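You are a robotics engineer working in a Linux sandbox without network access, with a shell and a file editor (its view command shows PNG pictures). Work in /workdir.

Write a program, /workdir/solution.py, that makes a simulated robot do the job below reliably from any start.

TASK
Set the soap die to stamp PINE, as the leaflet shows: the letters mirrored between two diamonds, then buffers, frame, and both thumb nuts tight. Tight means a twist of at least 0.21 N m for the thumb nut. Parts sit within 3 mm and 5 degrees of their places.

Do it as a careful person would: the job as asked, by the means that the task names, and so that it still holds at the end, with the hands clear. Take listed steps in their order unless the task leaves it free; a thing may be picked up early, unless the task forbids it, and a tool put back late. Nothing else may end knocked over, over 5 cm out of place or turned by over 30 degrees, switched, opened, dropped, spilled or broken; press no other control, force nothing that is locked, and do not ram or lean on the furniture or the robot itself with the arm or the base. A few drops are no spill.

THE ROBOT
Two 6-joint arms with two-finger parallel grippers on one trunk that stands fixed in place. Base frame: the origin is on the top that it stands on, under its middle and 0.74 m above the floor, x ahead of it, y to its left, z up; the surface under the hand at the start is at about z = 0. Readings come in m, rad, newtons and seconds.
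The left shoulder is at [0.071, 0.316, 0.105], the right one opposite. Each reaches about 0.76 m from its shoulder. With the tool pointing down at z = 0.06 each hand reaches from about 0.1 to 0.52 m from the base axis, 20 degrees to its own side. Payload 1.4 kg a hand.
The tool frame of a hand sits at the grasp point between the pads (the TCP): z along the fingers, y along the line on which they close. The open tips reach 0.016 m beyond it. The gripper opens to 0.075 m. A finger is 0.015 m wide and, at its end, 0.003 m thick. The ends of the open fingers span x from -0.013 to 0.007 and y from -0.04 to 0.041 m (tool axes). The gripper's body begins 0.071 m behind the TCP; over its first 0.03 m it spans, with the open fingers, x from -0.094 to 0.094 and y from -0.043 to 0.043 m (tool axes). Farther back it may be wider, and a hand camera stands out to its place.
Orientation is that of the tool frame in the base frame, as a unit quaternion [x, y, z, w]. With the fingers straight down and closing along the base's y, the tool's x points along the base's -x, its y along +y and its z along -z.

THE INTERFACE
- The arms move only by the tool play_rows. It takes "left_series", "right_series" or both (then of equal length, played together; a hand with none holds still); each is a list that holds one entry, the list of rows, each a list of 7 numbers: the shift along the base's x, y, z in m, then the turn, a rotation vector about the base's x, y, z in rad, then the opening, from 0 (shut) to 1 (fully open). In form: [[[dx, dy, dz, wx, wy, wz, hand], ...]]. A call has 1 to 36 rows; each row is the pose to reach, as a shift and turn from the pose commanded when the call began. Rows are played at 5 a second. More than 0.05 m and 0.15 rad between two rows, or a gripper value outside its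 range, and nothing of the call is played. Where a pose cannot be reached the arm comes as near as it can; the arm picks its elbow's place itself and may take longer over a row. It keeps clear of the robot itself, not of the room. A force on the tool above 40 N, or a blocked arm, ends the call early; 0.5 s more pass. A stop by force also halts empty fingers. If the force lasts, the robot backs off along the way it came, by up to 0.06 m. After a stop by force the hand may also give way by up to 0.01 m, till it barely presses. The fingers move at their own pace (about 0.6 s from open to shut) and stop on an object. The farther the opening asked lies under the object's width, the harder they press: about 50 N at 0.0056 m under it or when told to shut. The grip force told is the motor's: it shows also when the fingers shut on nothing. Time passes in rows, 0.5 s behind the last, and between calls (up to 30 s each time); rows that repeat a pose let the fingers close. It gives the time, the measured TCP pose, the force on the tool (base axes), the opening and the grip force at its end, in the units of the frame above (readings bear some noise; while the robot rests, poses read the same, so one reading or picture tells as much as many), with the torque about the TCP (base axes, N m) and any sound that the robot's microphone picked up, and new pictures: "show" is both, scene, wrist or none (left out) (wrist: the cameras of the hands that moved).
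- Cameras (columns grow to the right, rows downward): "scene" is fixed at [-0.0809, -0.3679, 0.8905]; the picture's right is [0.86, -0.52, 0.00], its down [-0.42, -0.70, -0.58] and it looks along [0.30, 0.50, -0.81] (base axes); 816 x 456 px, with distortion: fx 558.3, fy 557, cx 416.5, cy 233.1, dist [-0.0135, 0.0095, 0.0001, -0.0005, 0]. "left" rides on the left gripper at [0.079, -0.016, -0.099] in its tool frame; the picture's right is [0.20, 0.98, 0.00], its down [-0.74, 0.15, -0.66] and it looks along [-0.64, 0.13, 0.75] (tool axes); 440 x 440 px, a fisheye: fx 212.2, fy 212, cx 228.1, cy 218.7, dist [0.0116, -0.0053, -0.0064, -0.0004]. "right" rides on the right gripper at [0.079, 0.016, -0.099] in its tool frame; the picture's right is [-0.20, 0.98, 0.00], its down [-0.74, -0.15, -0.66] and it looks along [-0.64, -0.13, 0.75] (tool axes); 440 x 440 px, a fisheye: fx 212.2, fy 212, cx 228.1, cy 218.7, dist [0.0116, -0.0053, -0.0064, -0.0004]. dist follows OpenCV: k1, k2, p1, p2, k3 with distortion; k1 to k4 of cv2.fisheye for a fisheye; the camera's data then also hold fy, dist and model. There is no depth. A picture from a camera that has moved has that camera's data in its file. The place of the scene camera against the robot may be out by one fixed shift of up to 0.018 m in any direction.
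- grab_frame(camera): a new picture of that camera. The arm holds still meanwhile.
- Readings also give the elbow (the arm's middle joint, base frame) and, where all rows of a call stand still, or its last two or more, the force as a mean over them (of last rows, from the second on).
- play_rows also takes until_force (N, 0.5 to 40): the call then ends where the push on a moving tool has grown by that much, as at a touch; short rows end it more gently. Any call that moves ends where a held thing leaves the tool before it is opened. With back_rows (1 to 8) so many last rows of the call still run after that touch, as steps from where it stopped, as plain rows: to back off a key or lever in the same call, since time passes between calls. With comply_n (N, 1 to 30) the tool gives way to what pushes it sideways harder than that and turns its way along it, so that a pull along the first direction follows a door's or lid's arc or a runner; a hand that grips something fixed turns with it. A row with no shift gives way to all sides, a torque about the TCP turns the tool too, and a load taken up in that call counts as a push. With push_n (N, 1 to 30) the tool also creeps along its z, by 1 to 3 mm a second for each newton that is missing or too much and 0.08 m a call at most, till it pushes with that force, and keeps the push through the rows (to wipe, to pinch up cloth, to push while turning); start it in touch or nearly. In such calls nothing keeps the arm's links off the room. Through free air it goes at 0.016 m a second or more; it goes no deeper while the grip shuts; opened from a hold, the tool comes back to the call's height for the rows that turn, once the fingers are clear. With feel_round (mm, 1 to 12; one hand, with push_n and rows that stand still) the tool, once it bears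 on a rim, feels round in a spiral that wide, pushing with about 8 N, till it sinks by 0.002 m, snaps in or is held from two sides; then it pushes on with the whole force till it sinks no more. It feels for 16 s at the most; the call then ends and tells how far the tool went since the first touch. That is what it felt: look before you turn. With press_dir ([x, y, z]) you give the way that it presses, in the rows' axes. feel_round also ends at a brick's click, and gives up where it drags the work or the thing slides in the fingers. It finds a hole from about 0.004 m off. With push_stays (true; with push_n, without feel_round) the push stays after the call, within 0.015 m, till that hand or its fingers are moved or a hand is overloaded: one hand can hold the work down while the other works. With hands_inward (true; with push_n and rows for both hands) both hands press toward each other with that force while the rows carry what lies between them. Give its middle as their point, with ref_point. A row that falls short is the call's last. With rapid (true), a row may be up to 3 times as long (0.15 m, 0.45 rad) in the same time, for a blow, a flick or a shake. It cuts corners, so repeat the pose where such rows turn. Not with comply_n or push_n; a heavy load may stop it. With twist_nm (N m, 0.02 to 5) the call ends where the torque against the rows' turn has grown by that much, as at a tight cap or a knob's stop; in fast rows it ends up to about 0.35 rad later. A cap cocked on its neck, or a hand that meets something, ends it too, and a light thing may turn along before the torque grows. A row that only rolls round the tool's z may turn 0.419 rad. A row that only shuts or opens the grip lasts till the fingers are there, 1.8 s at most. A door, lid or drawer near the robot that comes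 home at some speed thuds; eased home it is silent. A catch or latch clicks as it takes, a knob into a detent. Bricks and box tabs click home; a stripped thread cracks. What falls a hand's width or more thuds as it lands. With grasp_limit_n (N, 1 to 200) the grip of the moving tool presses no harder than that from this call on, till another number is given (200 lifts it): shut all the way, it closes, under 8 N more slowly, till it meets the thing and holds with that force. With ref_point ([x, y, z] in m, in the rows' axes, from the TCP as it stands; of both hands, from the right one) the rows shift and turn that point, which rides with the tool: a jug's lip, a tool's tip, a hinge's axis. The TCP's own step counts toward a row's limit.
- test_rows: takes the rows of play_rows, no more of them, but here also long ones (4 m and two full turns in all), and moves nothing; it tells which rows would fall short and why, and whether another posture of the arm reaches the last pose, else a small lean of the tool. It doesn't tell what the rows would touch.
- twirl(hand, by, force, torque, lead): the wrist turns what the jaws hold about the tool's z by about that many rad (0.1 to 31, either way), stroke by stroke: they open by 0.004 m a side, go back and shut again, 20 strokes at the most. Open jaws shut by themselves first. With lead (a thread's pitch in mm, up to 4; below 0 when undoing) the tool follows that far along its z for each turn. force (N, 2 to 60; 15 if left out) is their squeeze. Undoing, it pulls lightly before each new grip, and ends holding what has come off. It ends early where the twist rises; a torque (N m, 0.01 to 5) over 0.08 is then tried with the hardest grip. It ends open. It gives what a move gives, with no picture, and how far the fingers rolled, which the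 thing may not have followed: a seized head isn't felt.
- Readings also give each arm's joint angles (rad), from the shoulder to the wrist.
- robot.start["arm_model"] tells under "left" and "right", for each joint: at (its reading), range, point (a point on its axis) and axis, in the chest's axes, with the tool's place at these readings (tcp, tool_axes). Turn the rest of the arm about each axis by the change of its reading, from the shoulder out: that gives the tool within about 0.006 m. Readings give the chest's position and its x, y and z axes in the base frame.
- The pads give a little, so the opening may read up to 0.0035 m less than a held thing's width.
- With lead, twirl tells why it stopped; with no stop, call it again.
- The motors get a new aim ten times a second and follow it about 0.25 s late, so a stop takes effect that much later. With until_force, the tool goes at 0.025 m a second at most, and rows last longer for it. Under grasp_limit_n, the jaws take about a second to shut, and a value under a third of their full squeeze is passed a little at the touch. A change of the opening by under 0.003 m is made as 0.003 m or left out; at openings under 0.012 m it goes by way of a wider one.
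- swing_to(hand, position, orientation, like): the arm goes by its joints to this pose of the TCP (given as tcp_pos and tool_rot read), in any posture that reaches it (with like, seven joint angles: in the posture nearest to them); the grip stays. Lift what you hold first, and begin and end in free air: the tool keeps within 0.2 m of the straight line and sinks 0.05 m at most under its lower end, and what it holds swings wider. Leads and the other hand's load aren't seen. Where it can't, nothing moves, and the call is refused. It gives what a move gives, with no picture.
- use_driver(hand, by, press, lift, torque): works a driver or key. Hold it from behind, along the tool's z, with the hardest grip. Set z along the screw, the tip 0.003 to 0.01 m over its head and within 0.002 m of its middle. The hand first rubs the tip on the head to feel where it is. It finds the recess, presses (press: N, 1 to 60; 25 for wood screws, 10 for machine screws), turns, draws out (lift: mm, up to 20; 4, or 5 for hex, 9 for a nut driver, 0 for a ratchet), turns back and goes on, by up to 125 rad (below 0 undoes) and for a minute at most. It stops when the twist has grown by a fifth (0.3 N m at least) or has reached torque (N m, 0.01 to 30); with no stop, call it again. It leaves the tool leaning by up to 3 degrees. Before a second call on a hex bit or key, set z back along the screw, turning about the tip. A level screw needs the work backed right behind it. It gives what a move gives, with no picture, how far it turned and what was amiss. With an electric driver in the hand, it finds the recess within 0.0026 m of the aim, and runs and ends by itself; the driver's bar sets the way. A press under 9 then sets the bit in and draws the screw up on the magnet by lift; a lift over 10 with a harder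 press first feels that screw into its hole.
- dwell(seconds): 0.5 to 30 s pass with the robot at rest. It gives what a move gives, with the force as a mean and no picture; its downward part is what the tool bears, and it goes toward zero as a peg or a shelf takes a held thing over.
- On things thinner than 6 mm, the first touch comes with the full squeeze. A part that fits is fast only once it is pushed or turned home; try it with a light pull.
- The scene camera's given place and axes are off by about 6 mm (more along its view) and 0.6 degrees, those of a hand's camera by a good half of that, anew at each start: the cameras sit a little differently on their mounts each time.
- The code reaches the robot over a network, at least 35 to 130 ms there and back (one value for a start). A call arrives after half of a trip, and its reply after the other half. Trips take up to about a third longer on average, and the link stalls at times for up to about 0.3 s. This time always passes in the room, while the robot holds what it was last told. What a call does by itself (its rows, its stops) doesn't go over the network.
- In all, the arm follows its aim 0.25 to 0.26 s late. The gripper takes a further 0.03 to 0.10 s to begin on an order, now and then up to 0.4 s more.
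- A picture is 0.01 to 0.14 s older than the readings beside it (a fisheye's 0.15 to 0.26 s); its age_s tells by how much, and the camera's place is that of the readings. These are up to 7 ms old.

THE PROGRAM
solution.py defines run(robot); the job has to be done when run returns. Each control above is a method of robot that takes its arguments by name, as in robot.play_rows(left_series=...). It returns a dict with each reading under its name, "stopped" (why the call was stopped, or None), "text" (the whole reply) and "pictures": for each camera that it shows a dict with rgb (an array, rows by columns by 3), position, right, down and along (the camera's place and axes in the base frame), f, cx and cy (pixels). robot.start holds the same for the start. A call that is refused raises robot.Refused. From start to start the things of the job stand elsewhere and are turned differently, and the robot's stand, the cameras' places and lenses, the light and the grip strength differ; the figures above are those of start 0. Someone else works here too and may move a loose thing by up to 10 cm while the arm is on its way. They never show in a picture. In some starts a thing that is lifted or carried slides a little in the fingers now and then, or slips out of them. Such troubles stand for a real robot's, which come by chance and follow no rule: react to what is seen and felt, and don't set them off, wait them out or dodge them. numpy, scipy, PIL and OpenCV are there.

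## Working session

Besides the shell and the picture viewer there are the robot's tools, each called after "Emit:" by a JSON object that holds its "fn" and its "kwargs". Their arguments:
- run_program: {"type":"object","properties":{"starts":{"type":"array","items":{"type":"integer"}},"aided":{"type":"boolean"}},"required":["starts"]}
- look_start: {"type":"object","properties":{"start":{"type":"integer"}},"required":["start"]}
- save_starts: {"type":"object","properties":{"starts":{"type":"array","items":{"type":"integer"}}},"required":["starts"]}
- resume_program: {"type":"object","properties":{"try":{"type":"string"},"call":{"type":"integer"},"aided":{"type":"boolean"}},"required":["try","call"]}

Start 0 reads:
time_s: 0.0
left_tcp_pos: [0.1774, 0.5349, 0.1207]
left_tool_rot: [-0.001, 1.0, 0.004, -0.004]
left_ft_force: [-0.5, -0.3, -0.1]
left_wrist_torque: [-0.04, -0.02, -0.05]
left_opening: 0.075
left_grasp_force: 0.0
left_joint angles: [-0.963, 0.045, 0.0, 1.798, 1.295, 1.581, -0.962]
left_elbow: [0.0779, 0.3262, 0.3691]
right_tcp_pos: [0.3964, -0.2959, 0.1241]
right_tool_rot: [0.002, 1.0, 0.003, -0.01]
right_ft_force: [0.0, -0.5, 0.2]
right_wrist_torque: [0.02, -0.02, -0.01]
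right_opening: 0.075
right_grasp_force: 0.0
right_joint angles: [0.007, 0.445, 0.0, 1.285, 1.431, 1.564, 0.01]
right_elbow: [0.194, -0.2988, 0.3431]
chest position: [-0.0, 0.0, 0.1051]
chest axes: [[1.0, 0.0, 0.0], [0.0, 1.0, 0.0], [0.0, 0.0, 1.0]]
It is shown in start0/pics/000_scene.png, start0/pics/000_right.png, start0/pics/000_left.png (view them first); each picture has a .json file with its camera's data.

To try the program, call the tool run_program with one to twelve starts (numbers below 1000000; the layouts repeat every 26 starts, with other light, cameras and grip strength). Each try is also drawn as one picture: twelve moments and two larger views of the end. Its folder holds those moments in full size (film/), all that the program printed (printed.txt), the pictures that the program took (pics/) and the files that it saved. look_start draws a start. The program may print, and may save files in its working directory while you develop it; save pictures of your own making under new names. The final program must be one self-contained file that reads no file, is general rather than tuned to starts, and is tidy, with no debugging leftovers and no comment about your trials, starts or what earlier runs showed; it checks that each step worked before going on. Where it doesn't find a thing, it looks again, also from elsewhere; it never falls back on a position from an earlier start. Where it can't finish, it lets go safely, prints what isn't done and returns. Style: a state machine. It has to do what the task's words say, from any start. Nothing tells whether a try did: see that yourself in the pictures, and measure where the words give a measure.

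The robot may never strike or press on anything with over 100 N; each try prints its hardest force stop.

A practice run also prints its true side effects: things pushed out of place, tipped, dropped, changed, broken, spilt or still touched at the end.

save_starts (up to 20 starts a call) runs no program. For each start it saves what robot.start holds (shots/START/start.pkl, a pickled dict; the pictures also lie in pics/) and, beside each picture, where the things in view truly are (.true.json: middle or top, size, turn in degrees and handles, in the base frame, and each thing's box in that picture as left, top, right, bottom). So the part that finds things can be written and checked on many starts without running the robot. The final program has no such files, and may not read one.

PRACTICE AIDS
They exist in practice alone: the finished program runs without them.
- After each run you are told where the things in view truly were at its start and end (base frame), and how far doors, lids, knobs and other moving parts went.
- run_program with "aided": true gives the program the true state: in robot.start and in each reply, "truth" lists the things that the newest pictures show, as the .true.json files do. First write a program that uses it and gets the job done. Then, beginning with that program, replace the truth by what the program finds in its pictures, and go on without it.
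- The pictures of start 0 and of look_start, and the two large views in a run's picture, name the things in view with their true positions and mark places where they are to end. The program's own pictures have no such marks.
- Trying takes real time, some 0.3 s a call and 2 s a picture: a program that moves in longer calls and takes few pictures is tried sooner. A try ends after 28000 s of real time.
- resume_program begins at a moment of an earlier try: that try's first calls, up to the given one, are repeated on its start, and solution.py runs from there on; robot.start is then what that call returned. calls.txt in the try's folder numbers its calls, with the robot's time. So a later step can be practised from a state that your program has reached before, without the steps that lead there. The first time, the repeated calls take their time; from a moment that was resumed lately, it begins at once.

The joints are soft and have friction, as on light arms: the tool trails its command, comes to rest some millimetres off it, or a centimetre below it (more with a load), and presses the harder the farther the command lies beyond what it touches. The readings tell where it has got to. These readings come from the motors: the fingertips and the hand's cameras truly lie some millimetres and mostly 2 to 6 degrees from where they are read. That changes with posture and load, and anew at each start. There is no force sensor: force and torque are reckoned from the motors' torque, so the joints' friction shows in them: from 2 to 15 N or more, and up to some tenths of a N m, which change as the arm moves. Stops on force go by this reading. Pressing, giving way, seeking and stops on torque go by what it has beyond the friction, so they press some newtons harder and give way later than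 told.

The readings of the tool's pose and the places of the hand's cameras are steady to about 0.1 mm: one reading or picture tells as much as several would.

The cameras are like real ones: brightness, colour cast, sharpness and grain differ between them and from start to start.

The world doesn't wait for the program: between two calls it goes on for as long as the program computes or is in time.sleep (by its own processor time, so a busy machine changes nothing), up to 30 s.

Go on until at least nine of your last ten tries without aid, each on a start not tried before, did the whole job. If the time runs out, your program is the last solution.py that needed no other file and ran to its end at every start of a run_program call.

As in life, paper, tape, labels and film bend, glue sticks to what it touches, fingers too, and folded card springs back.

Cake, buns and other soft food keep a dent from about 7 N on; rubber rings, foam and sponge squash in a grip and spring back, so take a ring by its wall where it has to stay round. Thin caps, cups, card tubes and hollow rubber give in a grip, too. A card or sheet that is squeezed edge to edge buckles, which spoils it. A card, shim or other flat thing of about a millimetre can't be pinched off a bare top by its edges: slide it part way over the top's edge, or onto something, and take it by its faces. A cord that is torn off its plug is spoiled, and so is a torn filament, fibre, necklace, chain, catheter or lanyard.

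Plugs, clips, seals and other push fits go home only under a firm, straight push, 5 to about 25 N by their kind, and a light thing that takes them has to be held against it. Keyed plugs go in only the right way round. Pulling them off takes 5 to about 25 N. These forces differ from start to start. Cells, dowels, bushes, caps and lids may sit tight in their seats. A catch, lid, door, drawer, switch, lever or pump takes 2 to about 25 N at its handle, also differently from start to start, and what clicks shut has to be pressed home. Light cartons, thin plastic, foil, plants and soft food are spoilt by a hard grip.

```bash
cd /workdir; ls -laR . | head -50; cat start0/pics/*.json
```

```text
.:
total 16
drwxr-xr-x  4 agent agent 4096 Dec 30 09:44 .
drwxr-xr-x 22 root  root  4096 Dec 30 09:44 ..
drwxr-xr-x  2 agent agent 4096 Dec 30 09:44 pics
drwxr-xr-x  3 agent agent 4096 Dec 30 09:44 start0

./pics:
total 8
drwxr-xr-x 2 agent agent 4096 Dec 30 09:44 .
drwxr-xr-x 4 agent agent 4096 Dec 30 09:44 ..

./start0:
total 12
drwxr-xr-x 3 agent agent 4096 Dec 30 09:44 .
drwxr-xr-x 4 agent agent 4096 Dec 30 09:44 ..
drwxr-xr-x 2 agent agent 4096 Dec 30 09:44 pics

./start0/pics:
total 1048
drwxr-xr-x 2 agent agent   4096 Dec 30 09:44 .
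drwxr-xr-x 3 agent agent   4096 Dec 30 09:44 ..
-rw-r--r-- 1 agent agent    275 Jan  1  1970 000_left.json
-rw-r--r-- 1 agent agent 228391 Jan  1  1970 000_left.png
-rw-r--r-- 1 agent agent    278 Jan  1  1970 000_right.json
-rw-r--r-- 1 agent agent 285071 Jan  1  1970 000_right.png
-rw-r--r-- 1 agent agent    278 Jan  1  1970 000_scene.json
-rw-r--r-- 1 agent agent 534189 Jan  1  1970 000_scene.png
{"position": [0.0991, 0.5178, 0.2203], "right": [-0.2054, 0.9787, 0.0083], "down": [0.7414, 0.1501, 0.654], "along": [0.6389, 0.1404, -0.7564], "f": 212.2, "cx": 228.1, "cy": 218.7, "fy": 212.0, "dist": [0.0116, -0.0053, -0.0064, -0.0004], "model": "fisheye", "age_s": 0.245}{"position": [0.3191, -0.2806, 0.2254], "right": [0.2048, 0.9788, 0.0018], "down": [0.7502, -0.1582, 0.6421], "along": [0.6288, -0.1302, -0.7666], "f": 212.2, "cx": 228.1, "cy": 218.7, "fy": 212.0, "dist": [0.0116, -0.0053, -0.0064, -0.0004], "model": "fisheye", "age_s": 0.191}{"position": [-0.0809, -0.3679, 0.8905], "right": [0.8558, -0.5173, 0.0], "down": [-0.4214, -0.697, -0.5802], "along": [0.3001, 0.4965, -0.8145], "f": 558.3, "cx": 416.5, "cy": 233.1, "fy": 557.0, "dist": [-0.0135, 0.0095, 0.0001, -0.0005, 0], "model": "radial", "age_s": 0.034}
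```

View /workdir/start0/pics/000_scene.png

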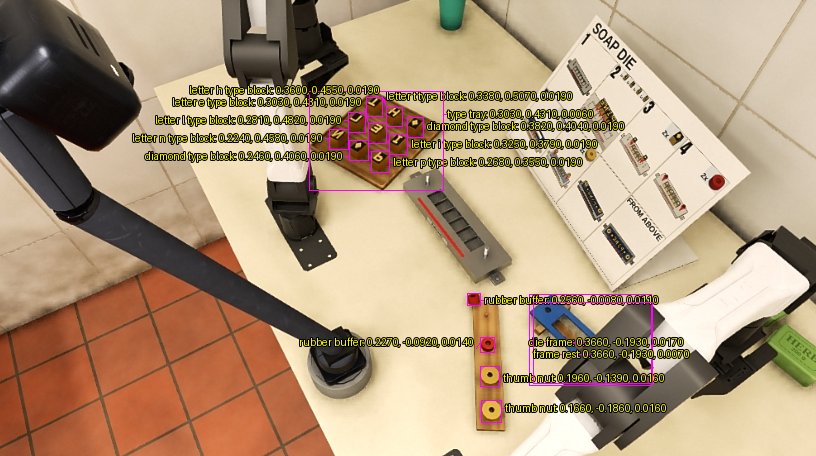

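View /workdir/start0/pics/000_right.png

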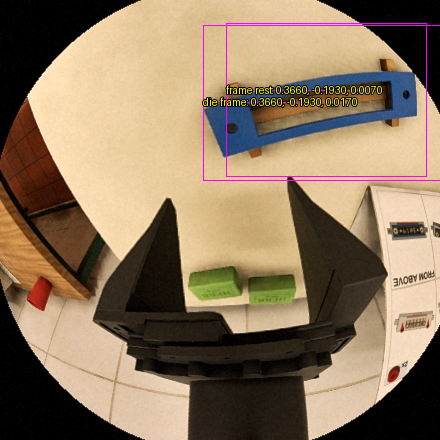

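View /workdir/start0/pics/000_left.png

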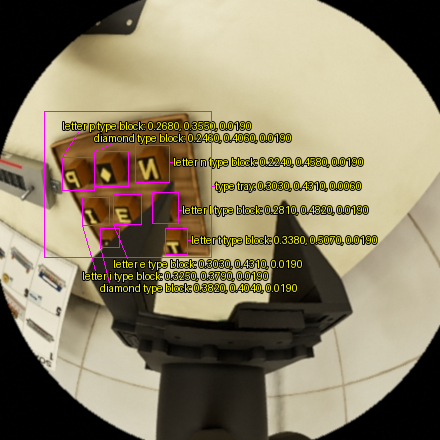

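Emit:
{"fn": "save_starts", "kwargs": {"starts": [0,1,2,3,4,5,6,7,8,9,10,11,12]}}

```text
shots/0: start.pkl, pics/000_scene.true.json, pics/000_right.true.json, pics/000_left.true.json
shots/1: start.pkl, pics/000_scene.true.json, pics/000_right.true.json, pics/000_left.true.json
shots/2: start.pkl, pics/000_scene.true.json, pics/000_right.true.json, pics/000_left.true.json
shots/3: start.pkl, pics/000_scene.true.json, pics/000_right.true.json, pics/000_left.true.json
shots/4: start.pkl, pics/000_scene.true.json, pics/000_right.true.json, pics/000_left.true.json
shots/5: start.pkl, pics/000_scene.true.json, pics/000_right.true.json, pics/000_left.true.json
shots/6: start.pkl, pics/000_scene.true.json, pics/000_right.true.json, pics/000_left.true.json
shots/7: start.pkl, pics/000_scene.true.json, pics/000_right.true.json, pics/000_left.true.json
shots/8: start.pkl, pics/000_scene.true.json, pics/000_right.true.json, pics/000_left.true.json
shots/9: start.pkl, pics/000_scene.true.json, pics/000_right.true.json, pics/000_left.true.json
shots/10: start.pkl, pics/000_scene.true.json, pics/000_right.true.json, pics/000_left.true.json
shots/11: start.pkl, pics/000_scene.true.json, pics/000_right.true.json, pics/000_left.true.json
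shots/12: start.pkl, pics/000_scene.true.json, pics/000_right.true.json, pics/000_left.true.json
```

```bash
cd /workdir; ls -R shots | head -40; nproc; free -g; python3 -c "import cv2,scipy,numpy,PIL;print(cv2.__version__,scipy.__version__,numpy.__version__,PIL.__version__)"; pip list 2>/dev/null; python3 --version
```

```text
shots:
0
1
10
11
12
2
3
4
5
6
7
8
9

shots/0:
pics
start.pkl

shots/0/pics:
000_left.json
000_left.png
000_left.true.json
000_right.json
000_right.png
000_right.true.json
000_scene.json
000_scene.png
000_scene.true.json

shots/1:
pics
start.pkl

shots/1/pics:
000_left.json
000_left.png
000_left.true.json
000_right.json
000_right.png
2
               total        used        free      shared  buff/cache   available
Mem:               3           0           3           0           0           3
Swap:              0           0           0
4.12.0 1.16.1 2.3.5 12.3.0
Python 3.13.15
```

```bash
cd /workdir; cat shots/0/pics/000_scene.true.json; echo; python3 -c "
import pickle
s=pickle.load(open('shots/0/start.pkl','rb'))
for k,v in s.items():
    if k=='pictures':
        for c,p in v.items(): print(c,{a:(b if a!='rgb' else b.shape) for a,b in p.items()})
    else: print(k,':',v)
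"
```

```text
{"time_s": 0.0, "things": [{"name": "letter n type block", "centre": [0.224, 0.458, 0.019], "size": [0.022, 0.03, 0.028], "yaw": -64.0, "tilt": 0, "foot_top_z": [0.005, 0.033], "box": [329, 129, 348, 149]}, {"name": "diamond type block", "centre": [0.246, 0.406, 0.019], "size": [0.022, 0.03, 0.028], "yaw": -69.0, "tilt": 0, "foot_top_z": [0.005, 0.033], "box": [349, 140, 368, 160]}, {"name": "letter p type block", "centre": [0.268, 0.355, 0.019], "size": [0.022, 0.03, 0.028], "yaw": 111.0, "tilt": 0, "foot_top_z": [0.005, 0.033], "box": [371, 151, 389, 172]}, {"name": "letter e type block", "centre": [0.303, 0.431, 0.019], "size": [0.022, 0.03, 0.028], "yaw": -71.0, "tilt": 0, "foot_top_z": [0.005, 0.033], "box": [368, 123, 386, 143]}, {"name": "letter i type block", "centre": [0.325, 0.379, 0.019], "size": [0.022, 0.03, 0.028], "yaw": -66.0, "tilt": 0, "foot_top_z": [0.005, 0.033], "box": [389, 134, 407, 154]}, {"name": "diamond type block", "centre": [0.382, 0.404, 0.019], "size": [0.022, 0.03, 0.028], "yaw": -63.0, "tilt": 0, "foot_top_z": [0.005, 0.033], "box": [407, 117, 423, 137]}, {"name": "die frame", "centre": [0.366, -0.193, 0.017], "size": [0.236, 0.054, 0.006], "yaw": -81.0, "tilt": 0, "foot_top_z": [0.014, 0.02], "box": [529, 294, 651, 385]}, {"name": "rubber buffer", "centre": [0.256, -0.008, 0.011], "size": [0.022, 0.022, 0.012], "yaw": 4.0, "tilt": 38, "foot_top_z": [-0.002, 0.025], "box": [467, 293, 480, 305]}, {"name": "rubber buffer", "centre": [0.227, -0.092, 0.014], "size": [0.022, 0.022, 0.012], "yaw": -123.0, "tilt": 0, "foot_top_z": [0.008, 0.02], "box": [480, 337, 494, 352]}, {"name": "thumb nut", "centre": [0.196, -0.139, 0.016], "size": [0.03, 0.03, 0.015], "yaw": -123.0, "tilt": 0, "foot_top_z": [0.008, 0.023], "box": [480, 366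, 499, 386]}, {"name": "thumb nut", "centre": [0.166, -0.186, 0.016], "size": [0.03, 0.03, 0.015], "yaw": -123.0, "tilt": 0, "foot_top_z": [0.008, 0.023], "box": [481, 400, 501, 422]}, {"name": "letter l type block", "centre": [0.281, 0.482, 0.019], "size": [0.022, 0.03, 0.028], "yaw": -65.0, "tilt": 0, "foot_top_z": [0.005, 0.033], "box": [348, 112, 365, 132]}, {"name": "frame rest", "centre": [0.366, -0.193, 0.007], "size": [0.184, 0.08, 0.014], "yaw": -81.0, "tilt": 0, "foot_top_z": [0.0, 0.014], "box": [533, 302, 652, 383]}, {"name": "letter t type block", "centre": [0.338, 0.507, 0.019], "size": [0.022, 0.03, 0.028], "yaw": 114.0, "tilt": 0, "foot_top_z": [0.005, 0.033], "box": [366, 97, 382, 116]}, {"name": "type tray", "centre": [0.303, 0.431, 0.006], "size": [0.2, 0.22, 0.012], "yaw": -67.0, "tilt": 0, "foot_top_z": [0.0, 0.012], "box": [309, 91, 443, 190]}, {"name": "letter h type block", "centre": [0.36, 0.455, 0.019], "size": [0.022, 0.03, 0.028], "yaw": -70.0, "tilt": 0, "foot_top_z": [0.005, 0.033], "box": [386, 107, 402, 126]}]}
stopped : None
text : time_s: 0.0
left_tcp_pos: [0.1774, 0.5349, 0.1207]
left_tool_rot: [-0.001, 1.0, 0.004, -0.004]
left_ft_force: [-0.5, -0.3, -0.1]
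left_wrist_torque: [-0.04, -0.02, -0.05]
left_opening: 0.075
left_grasp_force: 0.0
left_joint angles: [-0.963, 0.045, 0.0, 1.798, 1.295, 1.581, -0.962]
left_elbow: [0.0779, 0.3262, 0.3691]
right_tcp_pos: [0.3964, -0.2959, 0.1241]
right_tool_rot: [0.002, 1.0, 0.003, -0.01]
right_ft_force: [0.0, -0.5, 0.2]
right_wrist_torque: [0.02, -0.02, -0.01]
right_opening: 0.075
right_grasp_force: 0.0
right_joint angles: [0.007, 0.445, 0.0, 1.285, 1.431, 1.564, 0.01]
right_elbow: [0.194, -0.2988, 0.3431]
chest position: [-0.0, 0.0, 0.1051]
chest axes: [[1.0, 0.0, 0.0], [0.0, 1.0, 0.0], [0.0, 0.0, 1.0]]
time_s : 0.0
left_tcp_pos : [0.1774, 0.5349, 0.1207]
left_tool_rot : [-0.001, 1.0, 0.004, -0.004]
left_ft_force : [-0.5, -0.3, -0.1]
left_wrist_torque : [-0.04, -0.02, -0.05]
left_opening : 0.075
left_grasp_force : 0.0
left_joint angles : [-0.963, 0.045, 0.0, 1.798, 1.295, 1.581, -0.962]
left_elbow : [0.0779, 0.3262, 0.3691]
right_tcp_pos : [0.3964, -0.2959, 0.1241]
right_tool_rot : [0.002, 1.0, 0.003, -0.01]
right_ft_force : [0.0, -0.5, 0.2]
right_wrist_torque : [0.02, -0.02, -0.01]
right_opening : 0.075
right_grasp_force : 0.0
right_joint angles : [0.007, 0.445, 0.0, 1.285, 1.431, 1.564, 0.01]
right_elbow : [0.194, -0.2988, 0.3431]
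chest position : [-0.0, 0.0, 0.1051]
chest axes : [[1.0, 0.0, 0.0], [0.0, 1.0, 0.0], [0.0, 0.0, 1.0]]
scene {'position': array([-0.0809, -0.3679,  0.8905]), 'right': array([ 0.8558, -0.5173,  0.    ]), 'down': array([-0.4214, -0.697 , -0.5802]), 'along': array([ 0.3001,  0.4965, -0.8145]), 'f': 558.3, 'cx': 416.5, 'cy': 233.1, 'fy': 557.0, 'dist': array([-0.0135,  0.0095,  0.0001, -0.0005,  0.    ]), 'model': 'radial', 'age_s': 0.034, 'rgb': (456, 816, 3)}
right {'position': array([ 0.3191, -0.2806,  0.2254]), 'right': array([0.2048, 0.9788, 0.0018]), 'down': array([ 0.7502, -0.1582,  0.6421]), 'along': array([ 0.6288, -0.1302, -0.7666]), 'f': 212.2, 'cx': 228.1, 'cy': 218.7, 'fy': 212.0, 'dist': array([ 0.0116, -0.0053, -0.0064, -0.0004]), 'model': 'fisheye', 'age_s': 0.191, 'rgb': (440, 440, 3)}
left {'position': array([0.0991, 0.5178, 0.2203]), 'right': array([-0.2054,  0.9787,  0.0083]), 'down': array([0.7414, 0.1501, 0.654 ]), 'along': array([ 0.6389,  0.1404, -0.7564]), 'f': 212.2, 'cx': 228.1, 'cy': 218.7, 'fy': 212.0, 'dist': array([ 0.0116, -0.0053, -0.0064, -0.0004]), 'model': 'fisheye', 'age_s': 0.245, 'rgb': (440, 440, 3)}
arm_model : {'left': {'at': [-0.9629, 0.04608, 0.0, 1.79769, 1.29434, 1.58109, -0.96098], 'range': [[-2.58309, 3.01942], [-1.53589, 2.05949], [0.0, 0.0], [0.03491, 3.05433], [-1.53589, 1.53589], [0.03491, 3.10669], [-2.05949, 2.05949]], 'point': [[0.06, 0.3, -0.0409], [0.0714, 0.3164, 0.0], [0.0714, 0.3164, 0.0], [0.0784, 0.3264, 0.2638], [0.2224, 0.5333, 0.2555], [0.2451, 0.566, 0.1816], [0.2223, 0.5338, 0.1462]], 'axis': [[0.0, 0.0, -1.0], [-0.8208, 0.5712, 0.0], [0.0, 0.0, 0.0], [-0.8208, 0.5712, 0.0], [-0.8208, 0.5712, 0.0], [0.5712, 0.8208, 0.0035], [0.0065, -0.0087, 0.9999]], 'slides': [False, False, False, False, False, False, False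], 'tcp': [0.1774, 0.5349, 0.0155], 'tool_axes': [[-1.0, -0.0019, 0.0065], [-0.0018, 1.0, 0.0088], [-0.0065, 0.0087, -0.9999]]}, 'right': {'at': [0.00768, 0.44506, 0.0, 1.28526, 1.43117, 1.56382, 0.01047], 'range': [[-2.58309, 3.01942], [-1.53589, 2.05949], [0.0, 0.0], [0.03491, 3.05433], [-1.53589, 1.53589], [0.03491, 3.10669], [-2.05949, 2.05949]], 'point': [[0.06, -0.3, -0.0409], [0.08, -0.2998, 0.0], [0.08, -0.2998, 0.0], [0.1936, -0.2989, 0.2383], [0.4451, -0.297, 0.2587], [0.4831, -0.2967, 0.1839], [0.4429, -0.2968, 0.1494]], 'axis': [[0.0, 0.0, 1.0], [-0.0077, 1.0, 0.0], [0.0, 0.0, 0.0], [-0.0077, 1.0, 0.0], [-0.0077, 1.0, 0.0], [-0.9998, -0.0077, 0.0198], [-0.0199, 0.0068, -0.9998]], 'slides': [False, False, False, False, False, False, False], 'tcp': [0.3963, -0.2958, 0.0193], 'tool_axes': [[-0.9998, 0.0028, 0.0199], [0.003, 1.0, 0.0068], [-0.0199, 0.0068, -0.9998]]}}
```

View /workdir/shots/0/pics/000_scene.png

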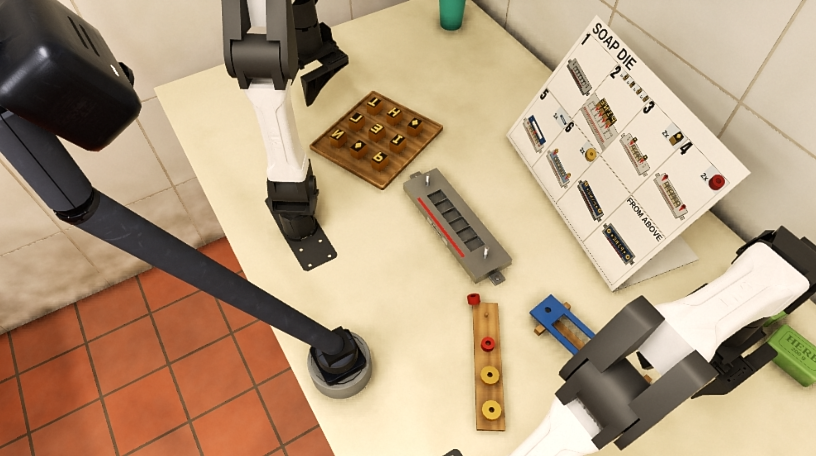

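```bash
cd /workdir; mkdir -p tmp; python3 -c "
from PIL import Image
ims=[Image.open(f'shots/{i}/pics/000_scene.png') for i in range(1,13)]
for k in range(2):
    W=Image.new('RGB',(816*2,456*3))
    for j in range(6): W.paste(ims[k*6+j],((j%2)*816,(j//2)*456))
    W.save(f'tmp/sheet{k}.png')
im=Image.open('shots/0/pics/000_scene.png').crop((490,0,770,300)).resize((1400,1500),Image.LANCZOS); im.save('tmp/leaf.png')
im=Image.open('shots/0/pics/000_scene.png').crop((290,70,610,456)).resize((1280,1544),Image.LANCZOS); im.save('tmp/die.png')
"
```

```text
(no output)
```

View /workdir/tmp/sheet0.png

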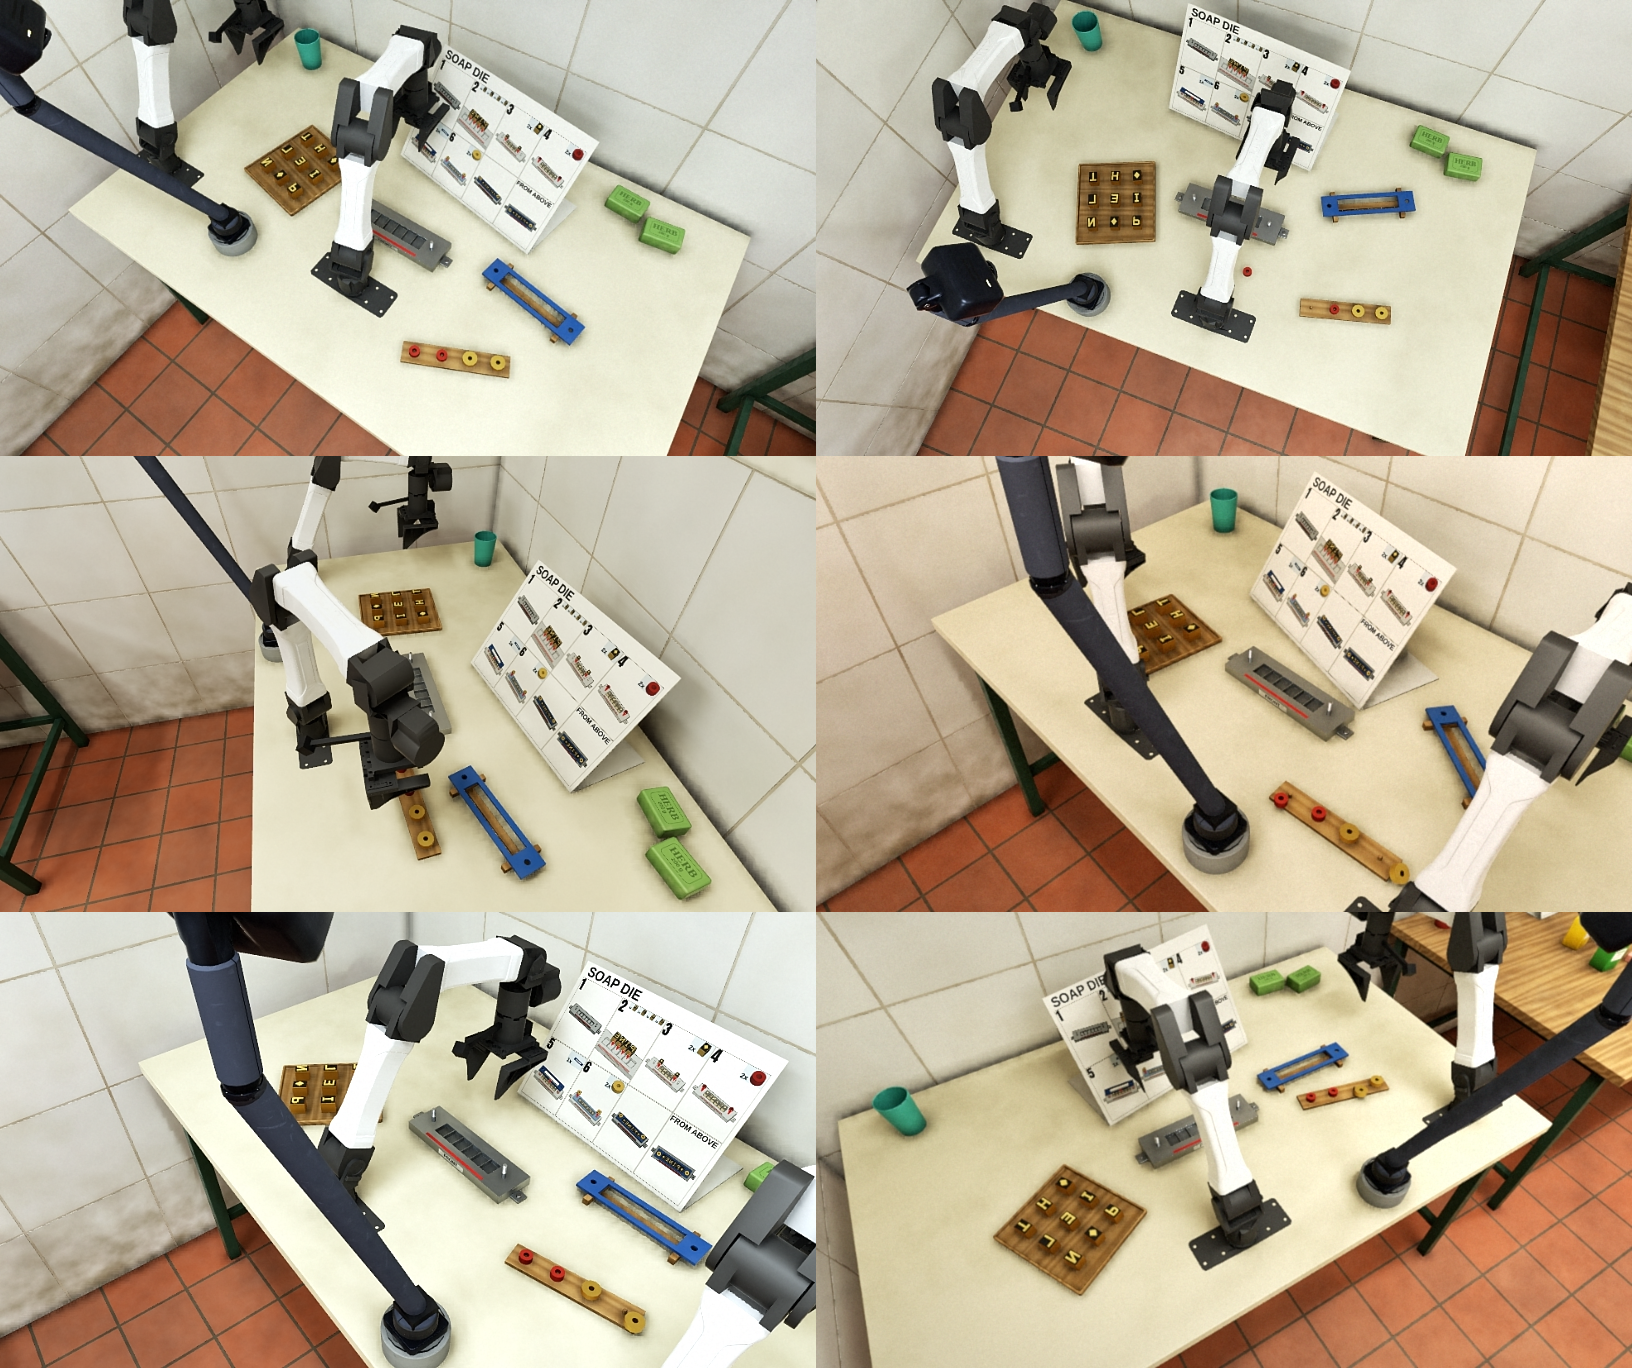

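View /workdir/tmp/sheet1.png

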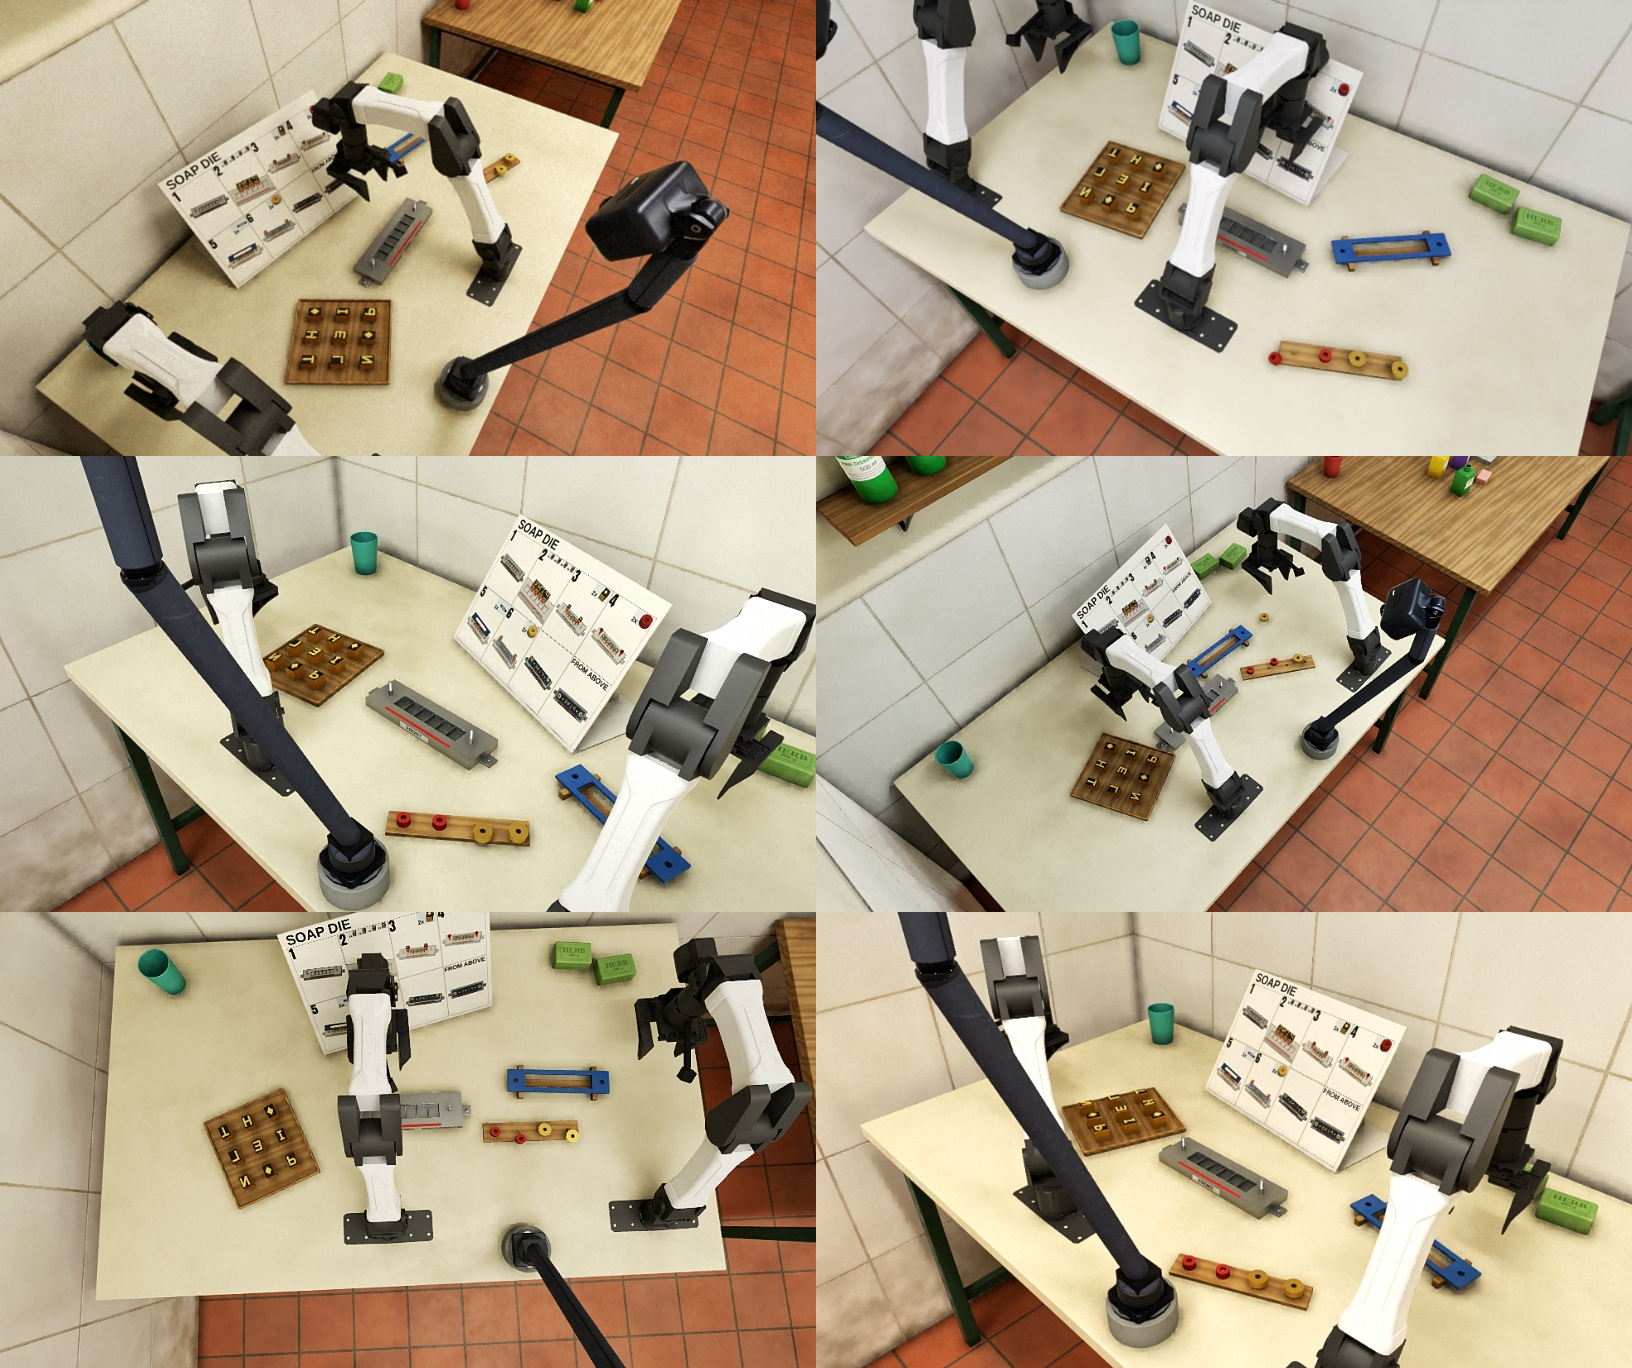

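View /workdir/tmp/leaf.png

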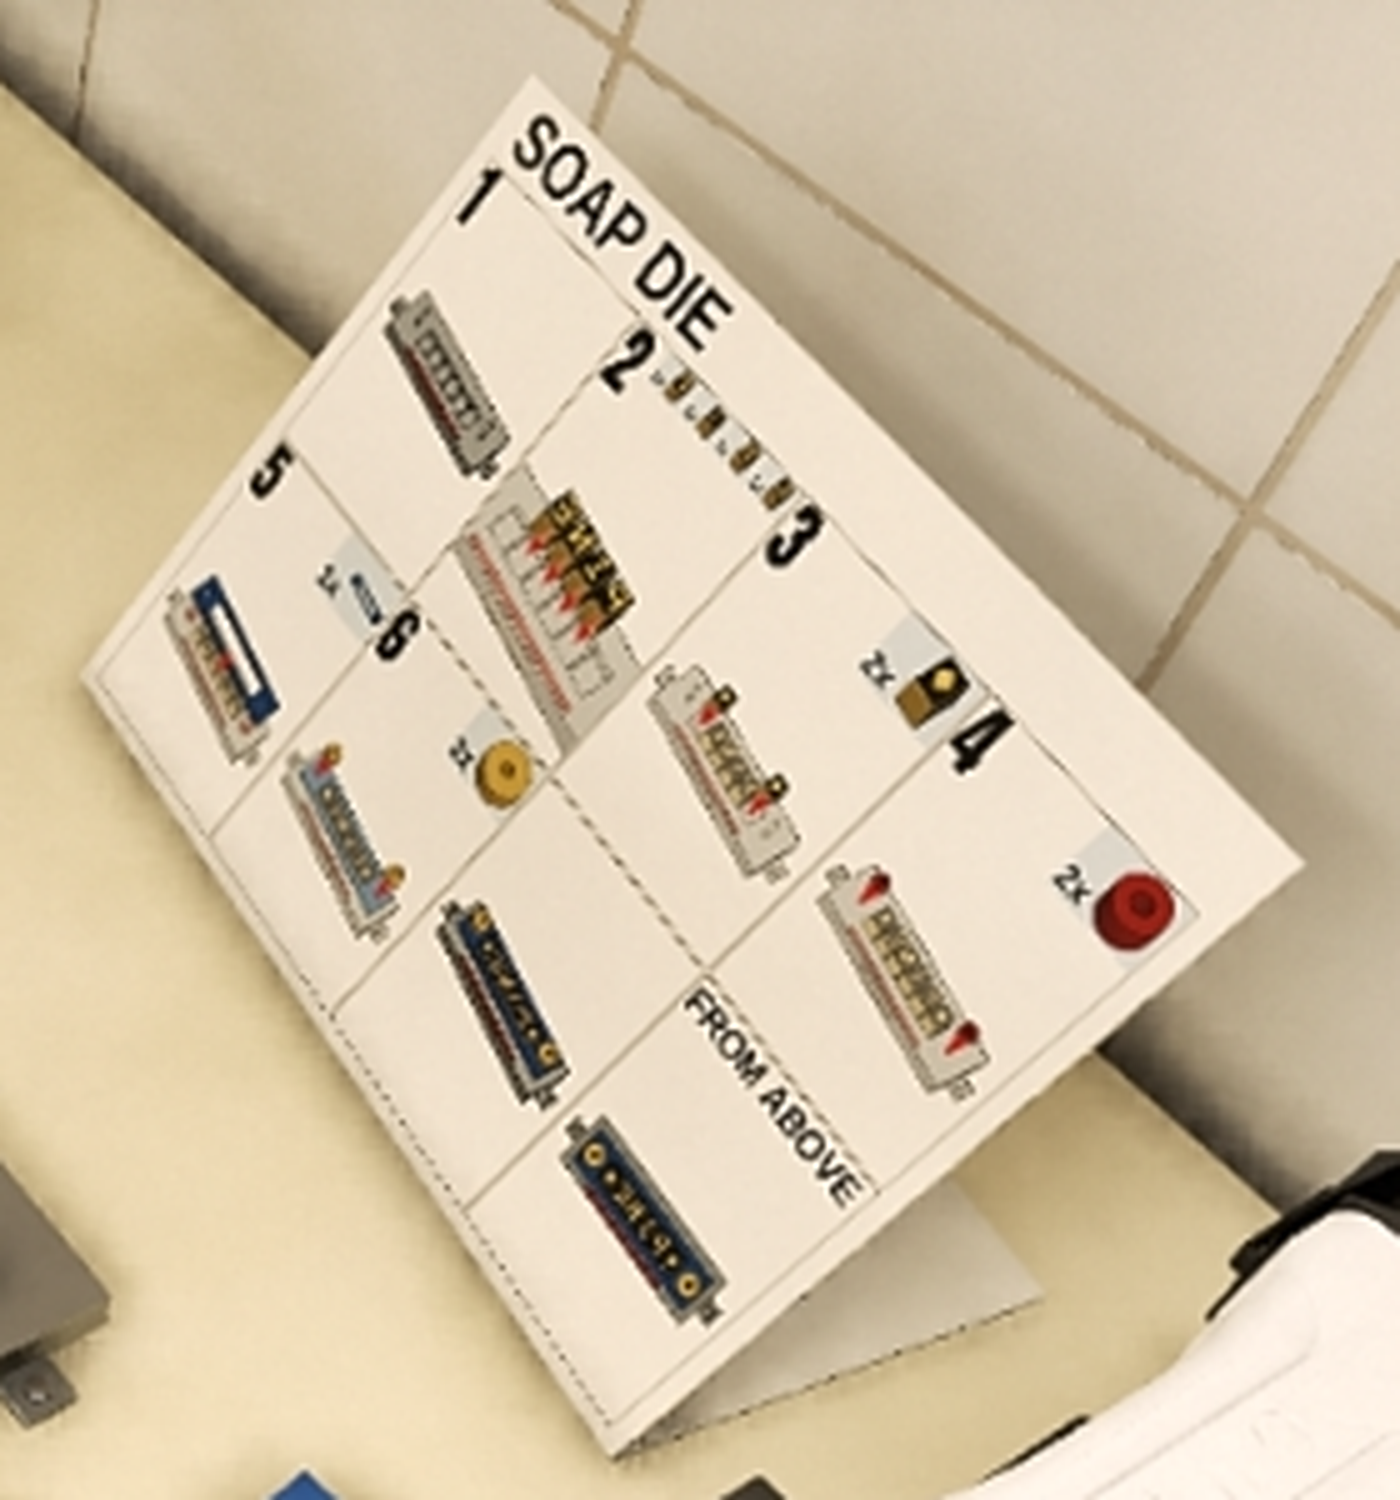

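View /workdir/tmp/die.png

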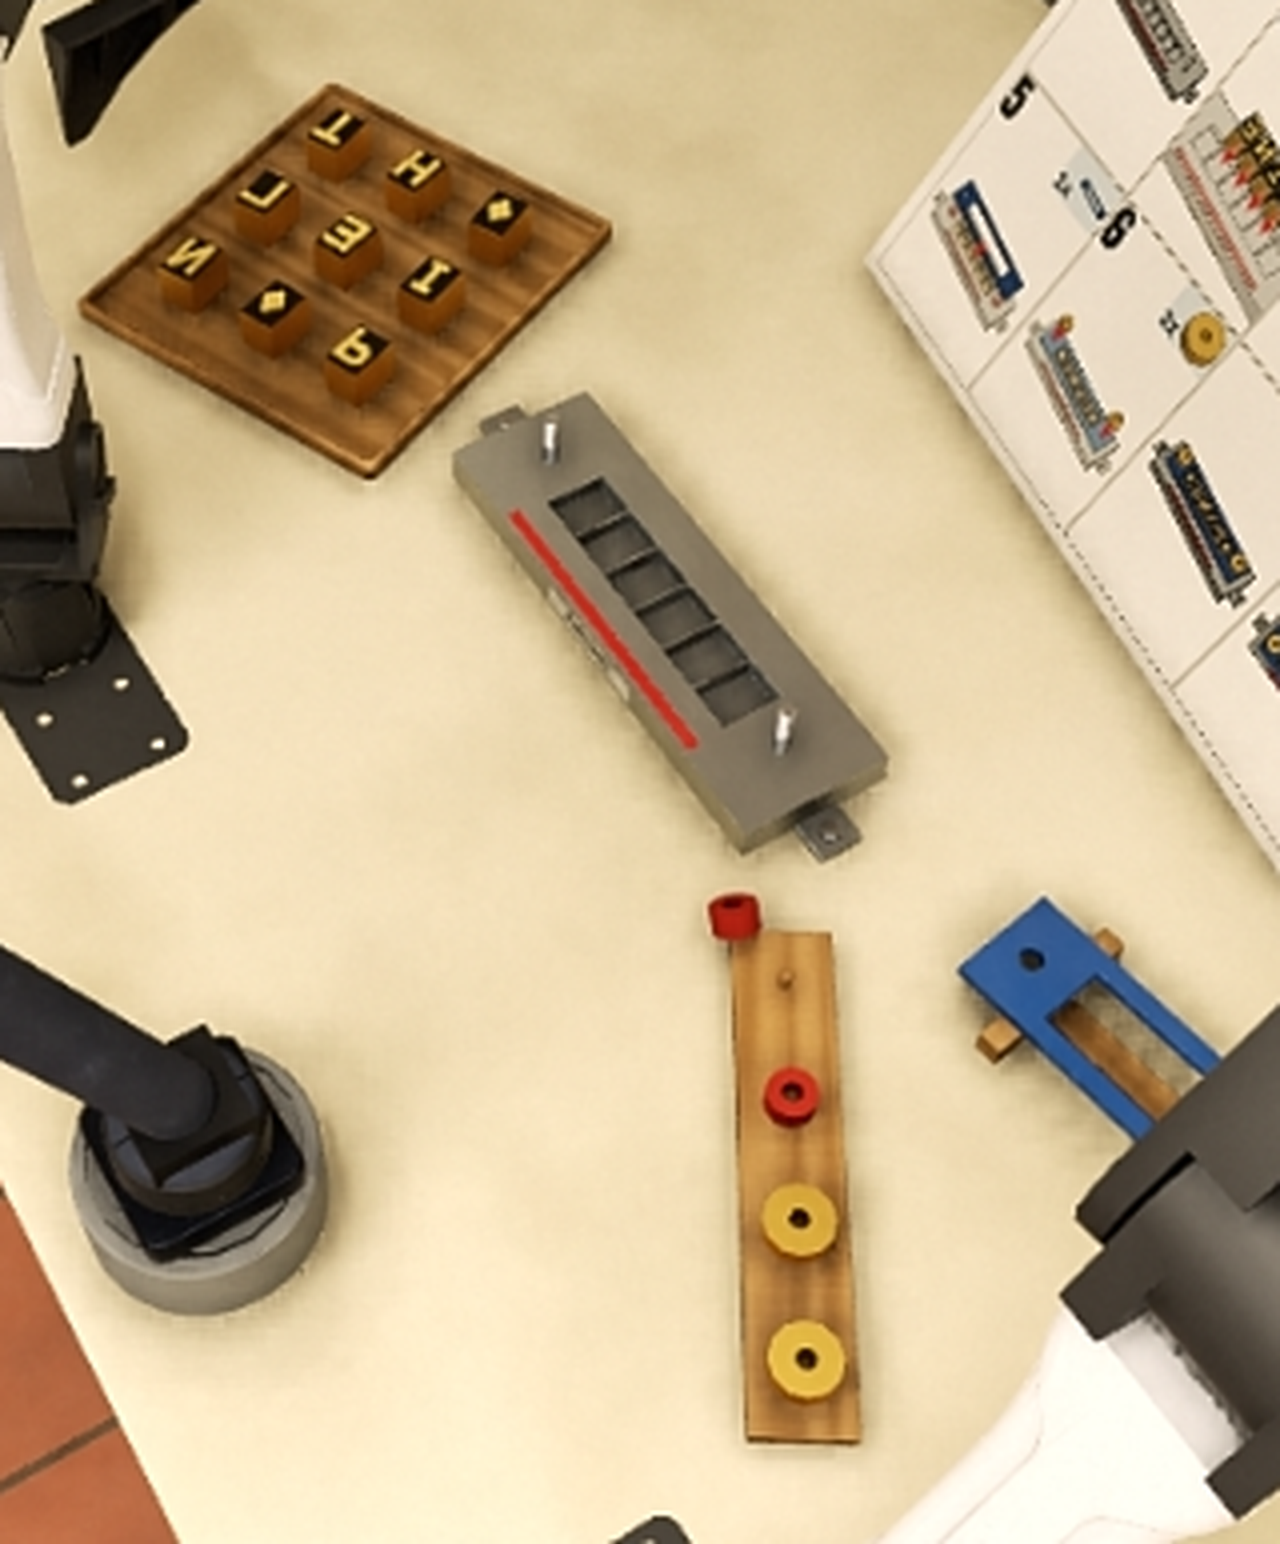

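Emit:
{"fn": "save_starts", "kwargs": {"starts": [13,14,15,16,17,18,19,20,21,22,23,24,25]}}

```text
shots/13: start.pkl, pics/000_scene.true.json, pics/000_right.true.json, pics/000_left.true.json
shots/14: start.pkl, pics/000_scene.true.json, pics/000_right.true.json, pics/000_left.true.json
shots/15: start.pkl, pics/000_scene.true.json, pics/000_right.true.json, pics/000_left.true.json
shots/16: start.pkl, pics/000_scene.true.json, pics/000_right.true.json, pics/000_left.true.json
shots/17: start.pkl, pics/000_scene.true.json, pics/000_right.true.json, pics/000_left.true.json
shots/18: start.pkl, pics/000_scene.true.json, pics/000_right.true.json, pics/000_left.true.json
shots/19: start.pkl, pics/000_scene.true.json, pics/000_right.true.json, pics/000_left.true.json
shots/20: start.pkl, pics/000_scene.true.json, pics/000_right.true.json, pics/000_left.true.json
shots/21: start.pkl, pics/000_scene.true.json, pics/000_right.true.json, pics/000_left.true.json
shots/22: start.pkl, pics/000_scene.true.json, pics/000_right.true.json, pics/000_left.true.json
shots/23: start.pkl, pics/000_scene.true.json, pics/000_right.true.json, pics/000_left.true.json
shots/24: start.pkl, pics/000_scene.true.json, pics/000_right.true.json, pics/000_left.true.json
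shots/25: start.pkl, pics/000_scene.true.json, pics/000_right.true.json, pics/000_left.true.json
```

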